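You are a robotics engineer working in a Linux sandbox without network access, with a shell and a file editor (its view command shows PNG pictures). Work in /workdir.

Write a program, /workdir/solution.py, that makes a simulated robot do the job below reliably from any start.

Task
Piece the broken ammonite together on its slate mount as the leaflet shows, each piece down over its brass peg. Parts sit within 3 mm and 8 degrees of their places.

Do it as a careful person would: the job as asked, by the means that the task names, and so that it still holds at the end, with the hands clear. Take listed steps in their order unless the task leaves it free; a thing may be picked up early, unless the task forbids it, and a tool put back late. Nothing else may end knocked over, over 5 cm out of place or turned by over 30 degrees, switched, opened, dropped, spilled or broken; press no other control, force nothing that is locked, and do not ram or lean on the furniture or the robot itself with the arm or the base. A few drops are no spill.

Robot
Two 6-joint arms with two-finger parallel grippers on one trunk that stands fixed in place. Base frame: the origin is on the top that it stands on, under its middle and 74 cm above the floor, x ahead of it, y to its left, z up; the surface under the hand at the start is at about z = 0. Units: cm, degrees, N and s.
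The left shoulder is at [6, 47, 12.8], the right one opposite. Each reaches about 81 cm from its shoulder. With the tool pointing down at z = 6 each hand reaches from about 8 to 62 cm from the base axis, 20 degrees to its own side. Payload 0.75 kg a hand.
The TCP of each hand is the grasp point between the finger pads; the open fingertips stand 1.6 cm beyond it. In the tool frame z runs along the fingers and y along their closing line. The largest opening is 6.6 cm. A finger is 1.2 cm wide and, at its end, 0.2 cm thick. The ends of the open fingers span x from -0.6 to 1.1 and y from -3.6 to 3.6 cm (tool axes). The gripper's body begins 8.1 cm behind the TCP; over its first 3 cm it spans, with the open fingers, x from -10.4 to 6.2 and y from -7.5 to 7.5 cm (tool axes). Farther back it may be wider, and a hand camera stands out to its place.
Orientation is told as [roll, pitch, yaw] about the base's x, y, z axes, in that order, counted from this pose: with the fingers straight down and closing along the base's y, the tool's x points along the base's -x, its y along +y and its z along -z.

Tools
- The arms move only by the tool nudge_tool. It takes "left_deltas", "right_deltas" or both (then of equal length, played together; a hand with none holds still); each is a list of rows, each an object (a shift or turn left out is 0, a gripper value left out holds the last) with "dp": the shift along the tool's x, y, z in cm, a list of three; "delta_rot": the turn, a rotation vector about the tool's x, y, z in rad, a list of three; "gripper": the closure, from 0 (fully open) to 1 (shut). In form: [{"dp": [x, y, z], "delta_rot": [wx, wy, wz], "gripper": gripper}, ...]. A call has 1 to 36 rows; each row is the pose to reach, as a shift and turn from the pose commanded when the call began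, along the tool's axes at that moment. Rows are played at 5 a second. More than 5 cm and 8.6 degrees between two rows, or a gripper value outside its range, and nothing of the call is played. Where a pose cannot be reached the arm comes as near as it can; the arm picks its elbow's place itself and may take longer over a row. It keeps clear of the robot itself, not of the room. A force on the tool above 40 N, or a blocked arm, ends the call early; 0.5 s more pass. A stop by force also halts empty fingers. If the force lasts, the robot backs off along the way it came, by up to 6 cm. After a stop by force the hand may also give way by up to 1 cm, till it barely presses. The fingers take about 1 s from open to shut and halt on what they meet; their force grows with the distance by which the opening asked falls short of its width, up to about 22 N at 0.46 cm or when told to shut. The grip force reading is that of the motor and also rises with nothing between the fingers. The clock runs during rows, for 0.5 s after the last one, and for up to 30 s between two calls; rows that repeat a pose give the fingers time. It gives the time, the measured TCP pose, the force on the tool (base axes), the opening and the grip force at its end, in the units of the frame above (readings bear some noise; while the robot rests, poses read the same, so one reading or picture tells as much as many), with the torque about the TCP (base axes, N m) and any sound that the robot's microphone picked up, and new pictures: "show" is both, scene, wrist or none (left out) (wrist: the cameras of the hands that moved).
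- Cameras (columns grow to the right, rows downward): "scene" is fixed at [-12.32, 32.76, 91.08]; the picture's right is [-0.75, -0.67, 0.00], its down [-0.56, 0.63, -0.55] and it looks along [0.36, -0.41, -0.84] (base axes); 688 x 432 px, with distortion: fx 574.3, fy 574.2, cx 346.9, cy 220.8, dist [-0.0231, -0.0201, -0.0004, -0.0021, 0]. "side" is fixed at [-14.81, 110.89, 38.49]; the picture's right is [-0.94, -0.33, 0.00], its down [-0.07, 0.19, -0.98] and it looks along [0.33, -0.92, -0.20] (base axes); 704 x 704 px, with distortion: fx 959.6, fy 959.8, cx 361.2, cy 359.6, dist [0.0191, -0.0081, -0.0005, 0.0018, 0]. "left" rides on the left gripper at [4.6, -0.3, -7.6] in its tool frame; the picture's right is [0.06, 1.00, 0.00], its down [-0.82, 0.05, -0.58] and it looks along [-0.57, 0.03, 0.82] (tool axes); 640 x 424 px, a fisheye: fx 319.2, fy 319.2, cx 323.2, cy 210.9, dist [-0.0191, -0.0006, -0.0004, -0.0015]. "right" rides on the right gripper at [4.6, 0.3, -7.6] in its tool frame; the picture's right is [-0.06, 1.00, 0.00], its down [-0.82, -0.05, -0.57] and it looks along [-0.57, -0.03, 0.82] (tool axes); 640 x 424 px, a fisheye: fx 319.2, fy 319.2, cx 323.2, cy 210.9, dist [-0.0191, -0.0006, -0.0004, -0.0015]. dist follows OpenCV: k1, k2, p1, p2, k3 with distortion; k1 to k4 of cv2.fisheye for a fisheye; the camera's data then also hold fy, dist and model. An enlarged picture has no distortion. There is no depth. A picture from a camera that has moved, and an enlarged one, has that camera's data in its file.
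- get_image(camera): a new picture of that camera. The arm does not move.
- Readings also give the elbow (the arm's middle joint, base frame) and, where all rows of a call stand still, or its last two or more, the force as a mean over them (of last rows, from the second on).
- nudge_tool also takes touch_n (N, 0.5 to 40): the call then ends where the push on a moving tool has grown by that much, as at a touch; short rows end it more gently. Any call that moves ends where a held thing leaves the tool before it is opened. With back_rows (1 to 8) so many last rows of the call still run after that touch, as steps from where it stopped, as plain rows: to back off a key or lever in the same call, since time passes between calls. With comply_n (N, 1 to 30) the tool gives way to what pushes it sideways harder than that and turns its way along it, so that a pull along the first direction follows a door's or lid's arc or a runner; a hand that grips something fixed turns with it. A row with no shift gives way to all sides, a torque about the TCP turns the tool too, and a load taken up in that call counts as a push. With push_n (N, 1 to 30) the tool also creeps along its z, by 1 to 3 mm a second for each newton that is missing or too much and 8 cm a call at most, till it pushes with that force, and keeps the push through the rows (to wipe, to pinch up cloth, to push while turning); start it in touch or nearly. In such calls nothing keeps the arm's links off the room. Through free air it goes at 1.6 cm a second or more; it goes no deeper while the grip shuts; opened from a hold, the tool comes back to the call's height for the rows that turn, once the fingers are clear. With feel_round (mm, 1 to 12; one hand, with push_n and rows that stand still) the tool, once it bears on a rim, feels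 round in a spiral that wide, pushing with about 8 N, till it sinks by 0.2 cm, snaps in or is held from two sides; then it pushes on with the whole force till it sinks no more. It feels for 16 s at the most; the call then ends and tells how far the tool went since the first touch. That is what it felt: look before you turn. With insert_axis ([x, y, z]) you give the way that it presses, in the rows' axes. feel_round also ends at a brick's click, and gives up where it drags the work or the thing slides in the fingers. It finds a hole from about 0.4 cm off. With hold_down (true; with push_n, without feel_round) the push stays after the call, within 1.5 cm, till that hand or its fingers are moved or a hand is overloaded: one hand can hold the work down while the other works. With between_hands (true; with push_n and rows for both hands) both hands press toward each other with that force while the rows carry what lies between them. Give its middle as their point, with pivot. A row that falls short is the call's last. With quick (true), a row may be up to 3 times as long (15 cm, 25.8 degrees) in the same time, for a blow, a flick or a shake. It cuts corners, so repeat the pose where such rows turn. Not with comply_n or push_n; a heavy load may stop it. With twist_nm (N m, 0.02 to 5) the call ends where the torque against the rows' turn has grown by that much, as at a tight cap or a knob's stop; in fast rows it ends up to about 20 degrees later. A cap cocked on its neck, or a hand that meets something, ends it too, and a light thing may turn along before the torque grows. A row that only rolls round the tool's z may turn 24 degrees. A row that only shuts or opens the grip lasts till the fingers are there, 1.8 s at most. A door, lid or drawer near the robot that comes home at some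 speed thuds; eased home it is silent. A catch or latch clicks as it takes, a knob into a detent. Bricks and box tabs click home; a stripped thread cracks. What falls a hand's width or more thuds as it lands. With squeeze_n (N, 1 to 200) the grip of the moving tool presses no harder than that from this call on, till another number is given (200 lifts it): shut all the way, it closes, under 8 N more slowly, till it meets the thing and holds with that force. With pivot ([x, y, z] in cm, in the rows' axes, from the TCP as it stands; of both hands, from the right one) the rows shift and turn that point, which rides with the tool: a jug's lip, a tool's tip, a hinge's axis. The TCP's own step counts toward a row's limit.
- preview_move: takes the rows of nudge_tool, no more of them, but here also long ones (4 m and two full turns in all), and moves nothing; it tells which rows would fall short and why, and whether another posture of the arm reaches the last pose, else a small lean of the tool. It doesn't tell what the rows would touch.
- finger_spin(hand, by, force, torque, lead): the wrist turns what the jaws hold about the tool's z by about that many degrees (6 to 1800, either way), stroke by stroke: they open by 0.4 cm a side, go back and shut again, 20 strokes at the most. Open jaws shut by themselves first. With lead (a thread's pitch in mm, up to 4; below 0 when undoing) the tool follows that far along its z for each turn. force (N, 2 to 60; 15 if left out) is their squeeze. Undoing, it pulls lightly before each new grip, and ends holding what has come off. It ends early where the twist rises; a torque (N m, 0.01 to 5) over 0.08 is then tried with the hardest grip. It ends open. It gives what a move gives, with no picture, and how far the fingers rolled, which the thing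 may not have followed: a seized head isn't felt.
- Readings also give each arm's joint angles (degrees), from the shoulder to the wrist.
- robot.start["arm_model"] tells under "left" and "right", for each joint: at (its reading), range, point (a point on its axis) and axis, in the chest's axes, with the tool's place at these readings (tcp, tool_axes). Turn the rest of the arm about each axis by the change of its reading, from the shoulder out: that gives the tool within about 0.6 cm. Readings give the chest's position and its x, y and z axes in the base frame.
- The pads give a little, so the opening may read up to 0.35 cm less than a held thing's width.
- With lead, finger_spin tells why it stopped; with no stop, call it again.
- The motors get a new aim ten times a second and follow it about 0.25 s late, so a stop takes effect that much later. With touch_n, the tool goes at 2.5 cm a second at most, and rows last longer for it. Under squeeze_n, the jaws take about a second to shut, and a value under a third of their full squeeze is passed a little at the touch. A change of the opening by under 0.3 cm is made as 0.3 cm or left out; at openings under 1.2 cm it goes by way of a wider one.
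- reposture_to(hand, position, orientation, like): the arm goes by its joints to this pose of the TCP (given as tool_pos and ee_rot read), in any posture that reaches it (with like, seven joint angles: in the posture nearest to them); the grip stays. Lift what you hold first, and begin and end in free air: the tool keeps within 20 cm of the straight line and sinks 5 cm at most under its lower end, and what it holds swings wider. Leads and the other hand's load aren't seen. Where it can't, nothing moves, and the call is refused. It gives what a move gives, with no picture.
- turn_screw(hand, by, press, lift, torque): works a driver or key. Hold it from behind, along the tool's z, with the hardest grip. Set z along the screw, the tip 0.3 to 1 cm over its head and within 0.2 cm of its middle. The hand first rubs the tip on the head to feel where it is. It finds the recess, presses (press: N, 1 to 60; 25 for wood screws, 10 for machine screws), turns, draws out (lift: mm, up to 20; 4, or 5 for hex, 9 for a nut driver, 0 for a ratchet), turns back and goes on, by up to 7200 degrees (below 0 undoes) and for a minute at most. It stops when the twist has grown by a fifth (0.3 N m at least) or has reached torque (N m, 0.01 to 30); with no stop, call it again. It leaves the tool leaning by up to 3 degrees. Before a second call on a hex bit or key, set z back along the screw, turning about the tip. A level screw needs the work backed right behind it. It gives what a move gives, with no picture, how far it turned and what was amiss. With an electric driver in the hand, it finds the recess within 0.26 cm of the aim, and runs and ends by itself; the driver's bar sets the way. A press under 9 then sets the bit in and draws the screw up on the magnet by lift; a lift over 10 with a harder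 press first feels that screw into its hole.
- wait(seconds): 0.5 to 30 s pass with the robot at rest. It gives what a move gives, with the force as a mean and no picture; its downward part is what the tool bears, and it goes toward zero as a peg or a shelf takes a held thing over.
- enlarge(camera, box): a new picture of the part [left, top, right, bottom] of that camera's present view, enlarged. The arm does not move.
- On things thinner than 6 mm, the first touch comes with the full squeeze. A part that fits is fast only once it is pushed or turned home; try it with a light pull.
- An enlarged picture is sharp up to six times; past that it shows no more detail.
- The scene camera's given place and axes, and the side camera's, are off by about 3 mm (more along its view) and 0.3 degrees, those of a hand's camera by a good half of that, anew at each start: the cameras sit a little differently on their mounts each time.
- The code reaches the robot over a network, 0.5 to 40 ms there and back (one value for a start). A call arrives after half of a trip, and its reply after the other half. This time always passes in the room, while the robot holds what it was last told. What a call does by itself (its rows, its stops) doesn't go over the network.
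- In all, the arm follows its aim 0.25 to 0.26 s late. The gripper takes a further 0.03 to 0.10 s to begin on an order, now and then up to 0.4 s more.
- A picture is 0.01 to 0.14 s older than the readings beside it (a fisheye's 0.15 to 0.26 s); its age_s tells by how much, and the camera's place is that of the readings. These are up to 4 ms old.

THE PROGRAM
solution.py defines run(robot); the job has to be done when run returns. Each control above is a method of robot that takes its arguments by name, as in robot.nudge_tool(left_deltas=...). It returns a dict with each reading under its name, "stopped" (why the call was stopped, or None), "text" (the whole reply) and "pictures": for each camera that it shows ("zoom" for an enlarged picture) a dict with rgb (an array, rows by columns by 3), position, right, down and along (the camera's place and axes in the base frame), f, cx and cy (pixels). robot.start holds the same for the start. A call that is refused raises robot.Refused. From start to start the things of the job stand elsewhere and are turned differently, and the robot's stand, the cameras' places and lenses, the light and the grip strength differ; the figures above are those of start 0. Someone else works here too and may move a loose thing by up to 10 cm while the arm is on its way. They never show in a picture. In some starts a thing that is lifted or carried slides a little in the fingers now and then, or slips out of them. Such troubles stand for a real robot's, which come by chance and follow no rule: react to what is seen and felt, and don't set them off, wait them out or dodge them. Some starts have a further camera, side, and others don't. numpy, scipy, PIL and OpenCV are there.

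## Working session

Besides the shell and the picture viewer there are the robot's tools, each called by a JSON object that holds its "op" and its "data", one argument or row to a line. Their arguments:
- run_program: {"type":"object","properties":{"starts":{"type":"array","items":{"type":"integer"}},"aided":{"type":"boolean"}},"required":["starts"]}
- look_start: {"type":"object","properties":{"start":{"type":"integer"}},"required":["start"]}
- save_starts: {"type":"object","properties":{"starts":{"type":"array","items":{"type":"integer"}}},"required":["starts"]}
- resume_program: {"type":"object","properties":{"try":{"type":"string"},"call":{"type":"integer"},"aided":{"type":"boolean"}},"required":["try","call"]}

Start 0 reads:
time_s: 0.0
left_tool_pos: [35.8, 21.66, 21.53]
left_ee_rot: [0.4, 0.5, 0.0]
left_wrist_force: [0.0, -0.7, 0.9]
left_wrist_torque: [-0.01, 0.03, 0.0]
left_grip_width: 6.6
left_finger_force: 0.1
left_joint angles: [40.3, 6.6, 0.0, 84.3, 0.1, 89.8, 40.3]
left_elbow: [13.11, 40.92, 41.9]
right_tool_pos: [33.7, -10.99, 21.45]
right_ee_rot: [-0.6, 0.3, 0.1]
right_wrist_force: [-0.7, 0.8, 0.4]
right_wrist_torque: [0.05, -0.01, 0.02]
right_grip_width: 6.6
right_finger_force: 0.0
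right_joint angles: [52.5, 19.8, 0.0, 65.6, -0.1, 95.3, 52.4]
right_elbow: [15.62, -34.49, 39.0]
chest position: [-0.01, 0.01, 12.78]
chest axes: [[1.0, 0.0004, 0.0], [-0.0004, 1.0, 0.0], [0.0, 0.0, 1.0]]
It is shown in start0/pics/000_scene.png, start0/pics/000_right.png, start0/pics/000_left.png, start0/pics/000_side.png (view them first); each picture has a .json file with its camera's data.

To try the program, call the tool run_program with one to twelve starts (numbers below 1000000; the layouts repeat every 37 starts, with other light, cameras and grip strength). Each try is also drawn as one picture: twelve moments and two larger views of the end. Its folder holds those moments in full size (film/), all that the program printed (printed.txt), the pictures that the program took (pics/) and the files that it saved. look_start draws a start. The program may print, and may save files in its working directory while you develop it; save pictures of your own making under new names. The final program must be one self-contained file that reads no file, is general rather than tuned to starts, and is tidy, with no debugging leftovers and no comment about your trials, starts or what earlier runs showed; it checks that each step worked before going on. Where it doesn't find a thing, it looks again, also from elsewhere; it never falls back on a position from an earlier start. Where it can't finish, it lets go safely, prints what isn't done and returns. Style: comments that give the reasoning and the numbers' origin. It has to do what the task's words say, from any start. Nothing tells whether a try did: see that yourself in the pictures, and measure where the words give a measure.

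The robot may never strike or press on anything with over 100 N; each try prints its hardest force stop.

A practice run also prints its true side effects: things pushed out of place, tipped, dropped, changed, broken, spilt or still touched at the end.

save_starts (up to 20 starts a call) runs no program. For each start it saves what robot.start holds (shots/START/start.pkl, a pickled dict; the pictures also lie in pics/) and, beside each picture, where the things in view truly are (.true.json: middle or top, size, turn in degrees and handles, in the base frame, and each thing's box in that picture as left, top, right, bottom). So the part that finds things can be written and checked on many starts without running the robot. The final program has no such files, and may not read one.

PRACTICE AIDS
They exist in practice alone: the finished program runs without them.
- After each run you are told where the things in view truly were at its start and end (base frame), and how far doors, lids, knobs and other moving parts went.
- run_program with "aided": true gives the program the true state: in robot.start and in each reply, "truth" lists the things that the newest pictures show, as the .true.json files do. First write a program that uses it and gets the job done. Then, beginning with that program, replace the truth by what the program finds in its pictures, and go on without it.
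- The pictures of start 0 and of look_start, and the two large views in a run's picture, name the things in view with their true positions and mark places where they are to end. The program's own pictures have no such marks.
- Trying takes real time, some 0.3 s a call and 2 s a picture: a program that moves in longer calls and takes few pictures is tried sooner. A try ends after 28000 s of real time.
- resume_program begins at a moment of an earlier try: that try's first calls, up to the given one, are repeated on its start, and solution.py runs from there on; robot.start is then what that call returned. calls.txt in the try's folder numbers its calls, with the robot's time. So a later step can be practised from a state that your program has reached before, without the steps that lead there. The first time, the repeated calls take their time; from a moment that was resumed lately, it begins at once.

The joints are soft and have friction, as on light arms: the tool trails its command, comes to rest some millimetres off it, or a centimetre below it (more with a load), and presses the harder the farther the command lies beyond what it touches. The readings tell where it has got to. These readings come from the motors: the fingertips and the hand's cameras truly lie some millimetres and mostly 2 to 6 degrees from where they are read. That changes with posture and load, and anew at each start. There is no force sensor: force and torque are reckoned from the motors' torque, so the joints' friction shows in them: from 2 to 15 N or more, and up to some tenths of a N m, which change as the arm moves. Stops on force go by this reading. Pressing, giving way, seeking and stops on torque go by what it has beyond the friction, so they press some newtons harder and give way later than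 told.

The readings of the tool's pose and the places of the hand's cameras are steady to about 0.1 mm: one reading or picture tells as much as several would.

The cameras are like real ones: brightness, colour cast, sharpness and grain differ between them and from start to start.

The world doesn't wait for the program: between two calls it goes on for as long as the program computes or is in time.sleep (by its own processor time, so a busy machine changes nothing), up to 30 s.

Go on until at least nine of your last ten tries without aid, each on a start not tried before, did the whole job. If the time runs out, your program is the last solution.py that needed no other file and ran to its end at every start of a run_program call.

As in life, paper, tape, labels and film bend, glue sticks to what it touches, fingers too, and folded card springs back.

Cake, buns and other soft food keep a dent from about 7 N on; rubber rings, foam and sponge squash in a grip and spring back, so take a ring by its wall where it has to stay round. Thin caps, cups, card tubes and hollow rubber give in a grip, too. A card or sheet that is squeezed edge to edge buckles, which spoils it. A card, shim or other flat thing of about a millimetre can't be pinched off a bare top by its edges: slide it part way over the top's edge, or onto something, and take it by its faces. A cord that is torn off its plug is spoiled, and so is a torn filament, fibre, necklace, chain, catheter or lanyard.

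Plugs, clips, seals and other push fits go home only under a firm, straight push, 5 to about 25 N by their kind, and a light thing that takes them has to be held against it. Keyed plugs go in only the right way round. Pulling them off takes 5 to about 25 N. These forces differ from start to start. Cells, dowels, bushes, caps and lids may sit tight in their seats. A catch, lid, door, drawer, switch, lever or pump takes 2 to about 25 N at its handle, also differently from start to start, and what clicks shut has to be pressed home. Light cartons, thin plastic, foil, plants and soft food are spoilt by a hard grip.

```bash
cd /workdir; ls -laR . | head -50; for f in start0/pics/*.json; do echo $f; cat $f; echo; done; nproc; free -g; python3 -c "import cv2, scipy, numpy; print(cv2.__version__, scipy.__version__, numpy.__version__)"; pip list 2>/dev/null
```

```text
.:
total 16
drwxr-xr-x  4 agent agent 4096 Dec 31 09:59 .
drwxr-xr-x 22 root  root  4096 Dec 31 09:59 ..
drwxr-xr-x  2 agent agent 4096 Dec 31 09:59 pics
drwxr-xr-x  3 agent agent 4096 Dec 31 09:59 start0

./pics:
total 8
drwxr-xr-x 2 agent agent 4096 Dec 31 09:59 .
drwxr-xr-x 4 agent agent 4096 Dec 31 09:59 ..

./start0:
total 12
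drwxr-xr-x 3 agent agent 4096 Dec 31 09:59 .
drwxr-xr-x 4 agent agent 4096 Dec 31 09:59 ..
drwxr-xr-x 2 agent agent 4096 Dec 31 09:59 pics

./start0/pics:
total 1884
drwxr-xr-x 2 agent agent   4096 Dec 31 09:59 .
drwxr-xr-x 3 agent agent   4096 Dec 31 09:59 ..
-rw-r--r-- 1 agent agent    270 Jan  1  1970 000_left.json
-rw-r--r-- 1 agent agent 355346 Jan  1  1970 000_left.png
-rw-r--r-- 1 agent agent    273 Jan  1  1970 000_right.json
-rw-r--r-- 1 agent agent 397615 Jan  1  1970 000_right.png
-rw-r--r-- 1 agent agent    278 Jan  1  1970 000_scene.json
-rw-r--r-- 1 agent agent 472343 Jan  1  1970 000_scene.png
-rw-r--r-- 1 agent agent    276 Jan  1  1970 000_side.json
-rw-r--r-- 1 agent agent 669218 Jan  1  1970 000_side.png
start0/pics/000_left.json
{"position": [31.17, 21.35, 29.12], "right": [-0.0602, 0.9982, 0.007], "down": [0.822, 0.0456, 0.5676], "along": [0.5663, 0.04, -0.8232], "f": 319.2, "cx": 323.2, "cy": 210.9, "fy": 319.2, "dist": [-0.0191, -0.0006, -0.0004, -0.0015], "model": "fisheye", "age_s": 0.213}
start0/pics/000_right.json
{"position": [29.14, -10.65, 29.01], "right": [0.0584, 0.9982, -0.0105], "down": [0.8205, -0.042, 0.57], "along": [0.5685, -0.042, -0.8216], "f": 319.2, "cx": 323.2, "cy": 210.9, "fy": 319.2, "dist": [-0.0191, -0.0006, -0.0004, -0.0015], "model": "fisheye", "age_s": 0.162}
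start0/pics/000_scene.json
{"position": [-12.32, 32.76, 91.08], "right": [-0.7464, -0.6655, 0.0], "down": [-0.5578, 0.6255, -0.5455], "along": [0.3631, -0.4072, -0.8381], "f": 574.3, "cx": 346.9, "cy": 220.8, "fy": 574.2, "dist": [-0.0231, -0.0201, -0.0004, -0.0021, 0], "model": "radial", "age_s": 0.043}
start0/pics/000_side.json
{"position": [-14.81, 110.89, 38.49], "right": [-0.9423, -0.3348, 0.0], "down": [-0.0661, 0.186, -0.9803], "along": [0.3282, -0.9237, -0.1974], "f": 959.6, "cx": 361.2, "cy": 359.6, "fy": 959.8, "dist": [0.0191, -0.0081, -0.0005, 0.0018, 0], "model": "radial", "age_s": 0.019}
2
               total        used        free      shared  buff/cache   available
Mem:               3           0           3           0           0           3
Swap:              0           0           0
4.12.0 1.16.1 2.3.5
```

View /workdir/start0/pics/000_scene.png

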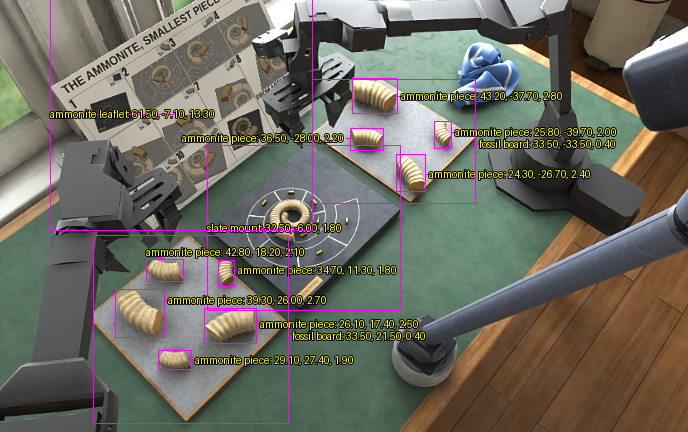

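View /workdir/start0/pics/000_right.png

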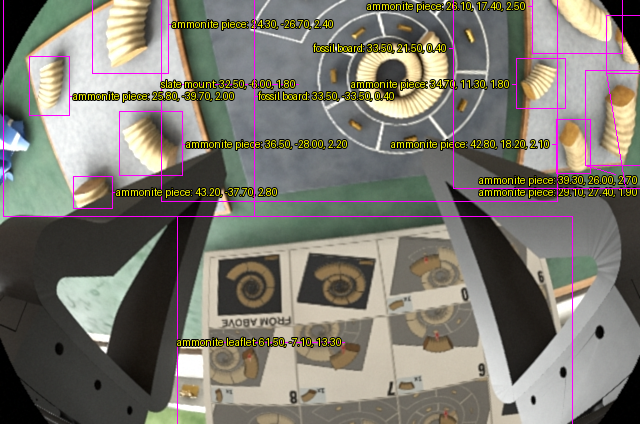

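View /workdir/start0/pics/000_left.png

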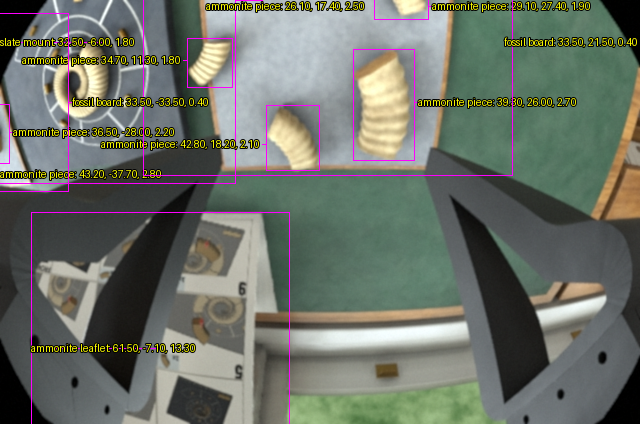

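View /workdir/start0/pics/000_side.png

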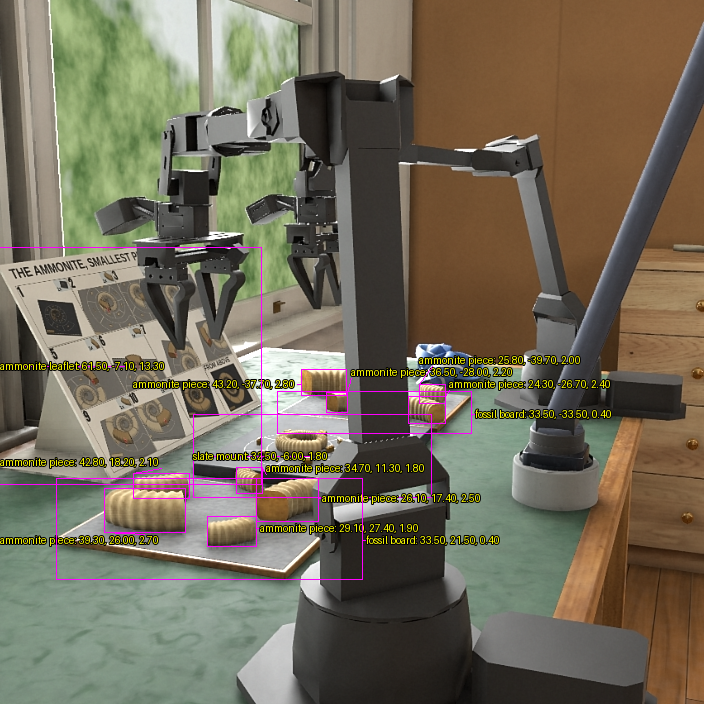

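{"op": "save_starts", "data": {
  "starts": [0,1,2,3,4,5,6,7,8,9,10,11,12,13,14,15,16,17,18,19]
}}

```text
shots/0: start.pkl, pics/000_scene.true.json, pics/000_right.true.json, pics/000_left.true.json, pics/000_side.true.json
shots/1: start.pkl, pics/000_scene.true.json, pics/000_right.true.json, pics/000_left.true.json, pics/000_side.true.json
shots/2: start.pkl, pics/000_scene.true.json, pics/000_right.true.json, pics/000_left.true.json, pics/000_side.true.json
shots/3: start.pkl, pics/000_scene.true.json, pics/000_right.true.json, pics/000_left.true.json, pics/000_side.true.json
shots/4: start.pkl, pics/000_scene.true.json, pics/000_right.true.json, pics/000_left.true.json, pics/000_side.true.json
shots/5: start.pkl, pics/000_scene.true.json, pics/000_right.true.json, pics/000_left.true.json, pics/000_side.true.json
shots/6: start.pkl, pics/000_scene.true.json, pics/000_right.true.json, pics/000_left.true.json, pics/000_side.true.json
shots/7: start.pkl, pics/000_scene.true.json, pics/000_right.true.json, pics/000_left.true.json, pics/000_side.true.json
shots/8: start.pkl, pics/000_scene.true.json, pics/000_right.true.json, pics/000_left.true.json, pics/000_side.true.json
shots/9: start.pkl, pics/000_scene.true.json, pics/000_right.true.json, pics/000_left.true.json, pics/000_side.true.json
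shots/10: start.pkl, pics/000_scene.true.json, pics/000_right.true.json, pics/000_left.true.json, pics/000_side.true.json
shots/11: start.pkl, pics/000_scene.true.json, pics/000_right.true.json, pics/000_left.true.json, pics/000_side.true.json
shots/12: start.pkl, pics/000_scene.true.json, pics/000_right.true.json, pics/000_left.true.json, pics/000_side.true.json
shots/13: start.pkl, pics/000_scene.true.json, pics/000_right.true.json, pics/000_left.true.json, pics/000_side.true.json
shots/14: start.pkl, pics/000_scene.true.json, pics/000_right.true.json, pics/000_left.true.json, pics/000_side.true.json
shots/15: start.pkl, pics/000_scene.true.json, pics/000_right.true.json, pics/000_left.true.json, pics/000_side.true.json
shots/16: start.pkl, pics/000_scene.true.json, pics/000_right.true.json, pics/000_left.true.json, pics/000_side.true.json
shots/17: start.pkl, pics/000_scene.true.json, pics/000_right.true.json, pics/000_left.true.json, pics/000_side.true.json
shots/18: start.pkl, pics/000_scene.true.json, pics/000_right.true.json, pics/000_left.true.json, pics/000_side.true.json
shots/19: start.pkl, pics/000_scene.true.json, pics/000_right.true.json, pics/000_left.true.json, pics/000_side.true.json
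```

```bash
cd /workdir; ls; ls shots/0 shots/0/pics; cat shots/0/pics/*scene*.true.json
```

```text
pics
shots
start0
shots/0:
pics
start.pkl

shots/0/pics:
000_left.json
000_left.png
000_left.true.json
000_right.json
000_right.png
000_right.true.json
000_scene.json
000_scene.png
000_scene.true.json
000_side.json
000_side.png
000_side.true.json
{"time_s": 0.0, "things": [{"name": "slate mount", "centre": [32.5, -6.0, 1.8], "size": [27.0, 24.0, 3.5], "yaw": -90.0, "tilt": 0, "foot_top_z": [0.0, 3.5], "box": [207, 145, 400, 310]}, {"name": "ammonite piece", "centre": [43.2, -37.7, 2.8], "size": [10.4, 5.3, 4.1], "yaw": -158.0, "tilt": 0, "foot_top_z": [0.8, 4.9], "box": [352, 78, 397, 113]}, {"name": "ammonite piece", "centre": [39.3, 26.0, 2.7], "size": [9.4, 4.8, 3.7], "yaw": 10.0, "tilt": 0, "foot_top_z": [0.8, 4.5], "box": [115, 289, 164, 337]}, {"name": "ammonite piece", "centre": [26.1, 17.4, 2.5], "size": [8.5, 4.4, 3.4], "yaw": -110.0, "tilt": 0, "foot_top_z": [0.8, 4.2], "box": [204, 308, 256, 343]}, {"name": "ammonite piece", "centre": [24.3, -26.7, 2.4], "size": [7.6, 4.0, 3.1], "yaw": 166.0, "tilt": 0, "foot_top_z": [0.8, 3.9], "box": [396, 154, 425, 191]}, {"name": "ammonite piece", "centre": [36.5, -28.0, 2.2], "size": [6.8, 3.7, 2.8], "yaw": -146.0, "tilt": 0, "foot_top_z": [0.8, 3.6], "box": [350, 128, 383, 150]}, {"name": "ammonite piece", "centre": [42.8, 18.2, 2.1], "size": [6.2, 3.4, 2.6], "yaw": 39.0, "tilt": 0, "foot_top_z": [0.8, 3.4], "box": [146, 259, 183, 281]}, {"name": "ammonite piece", "centre": [25.8, -39.7, 2.0], "size": [5.6, 3.1, 2.4], "yaw": -30.0, "tilt": 0, "foot_top_z": [0.8, 3.2], "box": [434, 121, 451, 148]}, {"name": "ammonite piece", "centre": [29.1, 27.4, 1.9], "size": [5.0, 2.8, 2.2], "yaw": 46.0, "tilt": 0, "foot_top_z": [0.8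, 3.0], "box": [158, 350, 191, 369]}, {"name": "ammonite piece", "centre": [34.7, 11.3, 1.8], "size": [4.5, 2.6, 2.0], "yaw": -33.0, "tilt": 0, "foot_top_z": [0.8, 2.9], "box": [218, 260, 234, 286]}, {"name": "fossil board", "centre": [33.5, 21.5, 0.4], "size": [22.0, 26.0, 0.8], "yaw": -90.0, "tilt": 0, "foot_top_z": [0.0, 0.8], "box": [93, 235, 288, 423]}, {"name": "ammonite leaflet", "centre": [61.5, -7.1, 13.3], "size": [42.0, 19.3, 26.5], "yaw": -91.0, "tilt": 0, "foot_top_z": [0.0, 26.5], "box": [50, -4, 312, 230]}, {"name": "fossil board", "centre": [33.5, -33.5, 0.4], "size": [22.0, 26.0, 0.8], "yaw": -90.0, "tilt": 0, "foot_top_z": [0.0, 0.8], "box": [312, 79, 475, 203]}]}
```

{"op": "save_starts", "data": {
  "starts": [20,21,22,23,24,25,26,27,28,29,30,31,32,33,34,35,36,37,38,39]
}}

```text
shots/20: start.pkl, pics/000_scene.true.json, pics/000_right.true.json, pics/000_left.true.json, pics/000_side.true.json
shots/21: start.pkl, pics/000_scene.true.json, pics/000_right.true.json, pics/000_left.true.json, pics/000_side.true.json
shots/22: start.pkl, pics/000_scene.true.json, pics/000_right.true.json, pics/000_left.true.json, pics/000_side.true.json
shots/23: start.pkl, pics/000_scene.true.json, pics/000_right.true.json, pics/000_left.true.json, pics/000_side.true.json
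shots/24: start.pkl, pics/000_scene.true.json, pics/000_right.true.json, pics/000_left.true.json, pics/000_side.true.json
shots/25: start.pkl, pics/000_scene.true.json, pics/000_right.true.json, pics/000_left.true.json, pics/000_side.true.json
shots/26: start.pkl, pics/000_scene.true.json, pics/000_right.true.json, pics/000_left.true.json, pics/000_side.true.json
shots/27: start.pkl, pics/000_scene.true.json, pics/000_right.true.json, pics/000_left.true.json, pics/000_side.true.json
shots/28: start.pkl, pics/000_scene.true.json, pics/000_right.true.json, pics/000_left.true.json, pics/000_side.true.json
shots/29: start.pkl, pics/000_scene.true.json, pics/000_right.true.json, pics/000_left.true.json, pics/000_side.true.json
shots/30: start.pkl, pics/000_scene.true.json, pics/000_right.true.json, pics/000_left.true.json, pics/000_side.true.json
shots/31: start.pkl, pics/000_scene.true.json, pics/000_right.true.json, pics/000_left.true.json, pics/000_side.true.json
shots/32: start.pkl, pics/000_scene.true.json, pics/000_right.true.json, pics/000_left.true.json, pics/000_side.true.json
shots/33: start.pkl, pics/000_scene.true.json, pics/000_right.true.json, pics/000_left.true.json, pics/000_side.true.json
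shots/34: start.pkl, pics/000_scene.true.json, pics/000_right.true.json, pics/000_left.true.json, pics/000_side.true.json
shots/35: start.pkl, pics/000_scene.true.json, pics/000_right.true.json, pics/000_left.true.json, pics/000_side.true.json
shots/36: start.pkl, pics/000_scene.true.json, pics/000_right.true.json, pics/000_left.true.json, pics/000_side.true.json
shots/37: start.pkl, pics/000_scene.true.json, pics/000_right.true.json, pics/000_left.true.json, pics/000_side.true.json
shots/38: start.pkl, pics/000_scene.true.json, pics/000_right.true.json, pics/000_left.true.json, pics/000_side.true.json
shots/39: start.pkl, pics/000_scene.true.json, pics/000_right.true.json, pics/000_left.true.json, pics/000_side.true.json
```

```bash
cd /workdir; cat > /tmp/a.py <<'E'
import pickle, json, numpy as np
s=pickle.load(open('shots/0/start.pkl','rb'))
for k,v in s.items():
    if k=='pictures':
        for c,p in v.items(): print(c,{a:(b.shape if hasattr(b,'shape') and a=='rgb' else b) for a,b in p.items()})
    else: print(k,':',v)
import os
for i in range(40):
    t=json.load(open(f'shots/{i}/pics/000_scene.true.json'))['things']
    print(i, os.path.exists(f'shots/{i}/pics/000_side.png'))
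    for x in t:
        if x['name']!='ammonite piece': print('   ',x['name'],x['centre'],x['size'],x['yaw'])
    print('    ',[x['size'] for x in t if x['name']=='ammonite piece'])
E
python3 /tmp/a.py
```

```text
stopped : None
text : time_s: 0.0
left_tool_pos: [35.8, 21.66, 21.53]
left_ee_rot: [0.4, 0.5, 0.0]
left_wrist_force: [0.0, -0.7, 0.9]
left_wrist_torque: [-0.01, 0.03, 0.0]
left_grip_width: 6.6
left_finger_force: 0.1
left_joint angles: [40.3, 6.6, 0.0, 84.3, 0.1, 89.8, 40.3]
left_elbow: [13.11, 40.92, 41.9]
right_tool_pos: [33.7, -10.99, 21.45]
right_ee_rot: [-0.6, 0.3, 0.1]
right_wrist_force: [-0.7, 0.8, 0.4]
right_wrist_torque: [0.05, -0.01, 0.02]
right_grip_width: 6.6
right_finger_force: 0.0
right_joint angles: [52.5, 19.8, 0.0, 65.6, -0.1, 95.3, 52.4]
right_elbow: [15.62, -34.49, 39.0]
chest position: [-0.01, 0.01, 12.78]
chest axes: [[1.0, 0.0004, 0.0], [-0.0004, 1.0, 0.0], [0.0, 0.0, 1.0]]
time_s : 0.0
left_tool_pos : [35.8, 21.66, 21.53]
left_ee_rot : [0.4, 0.5, 0.0]
left_wrist_force : [0.0, -0.7, 0.9]
left_wrist_torque : [-0.01, 0.03, 0.0]
left_grip_width : 6.6
left_finger_force : 0.1
left_joint angles : [40.3, 6.6, 0.0, 84.3, 0.1, 89.8, 40.3]
left_elbow : [13.11, 40.92, 41.9]
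right_tool_pos : [33.7, -10.99, 21.45]
right_ee_rot : [-0.6, 0.3, 0.1]
right_wrist_force : [-0.7, 0.8, 0.4]
right_wrist_torque : [0.05, -0.01, 0.02]
right_grip_width : 6.6
right_finger_force : 0.0
right_joint angles : [52.5, 19.8, 0.0, 65.6, -0.1, 95.3, 52.4]
right_elbow : [15.62, -34.49, 39.0]
chest position : [-0.01, 0.01, 12.78]
chest axes : [[1.0, 0.0004, 0.0], [-0.0004, 1.0, 0.0], [0.0, 0.0, 1.0]]
scene {'position': array([-12.32,  32.76,  91.08]), 'right': array([-0.7464, -0.6655,  0.    ]), 'down': array([-0.5578,  0.6255, -0.5455]), 'along': array([ 0.3631, -0.4072, -0.8381]), 'f': 574.3, 'cx': 346.9, 'cy': 220.8, 'fy': 574.2, 'dist': array([-0.0231, -0.0201, -0.0004, -0.0021,  0.    ]), 'model': 'radial', 'age_s': 0.043, 'rgb': (432, 688, 3)}
right {'position': array([ 29.14, -10.65,  29.01]), 'right': array([ 0.0584,  0.9982, -0.0105]), 'down': array([ 0.8205, -0.042 ,  0.57  ]), 'along': array([ 0.5685, -0.042 , -0.8216]), 'f': 319.2, 'cx': 323.2, 'cy': 210.9, 'fy': 319.2, 'dist': array([-0.0191, -0.0006, -0.0004, -0.0015]), 'model': 'fisheye', 'age_s': 0.162, 'rgb': (424, 640, 3)}
left {'position': array([31.17, 21.35, 29.12]), 'right': array([-0.0602,  0.9982,  0.007 ]), 'down': array([0.822 , 0.0456, 0.5676]), 'along': array([ 0.5663,  0.04  , -0.8232]), 'f': 319.2, 'cx': 323.2, 'cy': 210.9, 'fy': 319.2, 'dist': array([-0.0191, -0.0006, -0.0004, -0.0015]), 'model': 'fisheye', 'age_s': 0.213, 'rgb': (424, 640, 3)}
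side {'position': array([-14.81, 110.89,  38.49]), 'right': array([-0.9423, -0.3348,  0.    ]), 'down': array([-0.0661,  0.186 , -0.9803]), 'along': array([ 0.3282, -0.9237, -0.1974]), 'f': 959.6, 'cx': 361.2, 'cy': 359.6, 'fy': 959.8, 'dist': array([ 0.0191, -0.0081, -0.0005,  0.0018,  0.    ]), 'model': 'radial', 'age_s': 0.019, 'rgb': (704, 704, 3)}
arm_model : {'left': {'at': [40.35, 6.58, 0.01, 84.27, 0.05, 89.79, 40.3], 'range': [[-175.0, 175.0], [-104.0, 70.0], [0.0, 0.0], [2.0, 178.0], [-175.0, 175.0], [-105.0, 126.0], [-175.0, 175.0]], 'point': [[6.0, 47.0, -4.8], [6.0, 47.0, 0.0], [6.0, 47.0, 0.0], [13.13, 40.94, 29.12], [28.37, 28.0, 28.83], [35.99, 21.52, 28.68], [35.9, 21.59, 18.21]], 'axis': [[0.0, 0.0, -1.0], [0.6474, 0.7621, 0.0], [0.0, 0.0, 0.0], [0.6474, 0.7621, 0.0], [-0.762, 0.6474, 0.0148], [0.6474, 0.7621, -0.0009], [0.0091, -0.0066, 0.9999]], 'slides': [False, False, False, False, False, False, False], 'tcp': [35.82, 21.65, 8.71], 'tool_axes': [[-1.0, 0.0, 0.0083], [0.0001, 1.0, 0.0066], [-0.0083, 0.0066, -0.9999]]}, 'right': {'at': [52.46, 19.79, 0.0, 65.61, -0.06, 95.28, 52.36], 'range': [[-175.0, 175.0], [-104.0, 70.0], [0.0, 0.0], [2.0, 178.0], [-175.0, 175.0], [-105.0, 126.0], [-175.0, 175.0]], 'point': [[6.0, -47.0, -4.8], [6.0, -47.0, 0.0], [6.0, -47.0, 0.0], [15.6, -34.5, 26.21], [27.75, -18.69, 27.82], [33.82, -10.79, 28.62], [33.76, -10.9, 18.15]], 'axis': [[0.0, 0.0, 1.0], [-0.7929, 0.6093, 0.0], [0.0, 0.0, 0.0], [-0.7929, 0.6093, 0.0], [0.6073, 0.7904, 0.0802], [-0.7929, 0.6094, -0.0011], [-0.0064, -0.0101, -0.9999]], 'slides': [False, False, False, False, False, False, False], 'tcp': [33.7, -10.99, 8.65], 'tool_axes': [[-1.0, -0.0008, 0.0056], [-0.0009, 0.9999, -0.0101], [-0.0056, -0.0101, -0.9999]]}}
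0 True
    slate mount [32.5, -6.0, 1.8] [27.0, 24.0, 3.5] -90.0
    fossil board [33.5, 21.5, 0.4] [22.0, 26.0, 0.8] -90.0
    ammonite leaflet [61.5, -7.1, 13.3] [42.0, 19.3, 26.5] -91.0
    fossil board [33.5, -33.5, 0.4] [22.0, 26.0, 0.8] -90.0
     [[10.4, 5.3, 4.1], [9.4, 4.8, 3.7], [8.5, 4.4, 3.4], [7.6, 4.0, 3.1], [6.8, 3.7, 2.8], [6.2, 3.4, 2.6], [5.6, 3.1, 2.4], [5.0, 2.8, 2.2], [4.5, 2.6, 2.0]]
1 True
    slate mount [32.5, -6.0, 1.8] [27.0, 24.0, 3.5] -90.0
    fossil board [33.7, 22.0, 0.4] [22.0, 26.0, 0.8] -94.0
    ammonite leaflet [59.9, -2.0, 13.3] [42.0, 19.3, 26.5] -88.0
    fossil board [33.9, -34.3, 0.4] [22.0, 26.0, 0.8] -90.0
     [[10.4, 5.3, 4.1], [9.4, 4.8, 3.7], [8.5, 4.4, 3.4], [7.6, 4.0, 3.1], [6.8, 3.7, 2.8], [6.2, 3.4, 2.6], [5.6, 3.1, 2.4], [5.0, 2.8, 2.2], [4.5, 2.6, 2.0]]
2 True
    slate mount [32.8, -4.8, 1.8] [27.0, 24.0, 3.5] -89.0
    fossil board [33.5, 21.5, 0.4] [22.0, 26.0, 0.8] -90.0
    ammonite leaflet [62.1, -3.1, 13.3] [42.0, 19.3, 26.5] -89.0
    fossil board [33.5, -33.5, 0.4] [22.0, 26.0, 0.8] -90.0
     [[10.4, 5.3, 4.1], [9.4, 4.8, 3.7], [8.5, 4.4, 3.4], [7.6, 4.0, 3.1], [6.8, 3.7, 2.8], [6.2, 3.4, 2.6], [5.6, 3.1, 2.4], [5.0, 2.8, 2.2], [4.5, 2.6, 2.0]]
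3 True
    slate mount [34.4, -5.0, 1.8] [27.0, 24.0, 3.5] -90.0
    fossil board [33.5, 21.5, 0.4] [22.0, 26.0, 0.8] -90.0
    ammonite leaflet [62.1, 1.0, 13.3] [42.0, 19.3, 26.5] -88.0
    fossil board [33.3, -32.3, 0.4] [22.0, 26.0, 0.8] -87.0
     [[10.4, 5.3, 4.1], [9.4, 4.8, 3.7], [8.5, 4.4, 3.4], [7.6, 4.0, 3.1], [6.8, 3.7, 2.8], [6.2, 3.4, 2.6], [5.6, 3.1, 2.4], [5.0, 2.8, 2.2], [4.5, 2.6, 2.0]]
4 True
    slate mount [33.5, 4.8, 1.8] [27.0, 24.0, 3.5] -87.0Traceback (most recent call last):
  File "/tmp/a.py", line 12, in <module>
    if x['name']!='ammonite piece': print('   ',x['name'],x['centre'],x['size'],x['yaw'])
                                                                      ~^^^^^^^^
KeyError: 'size'
```

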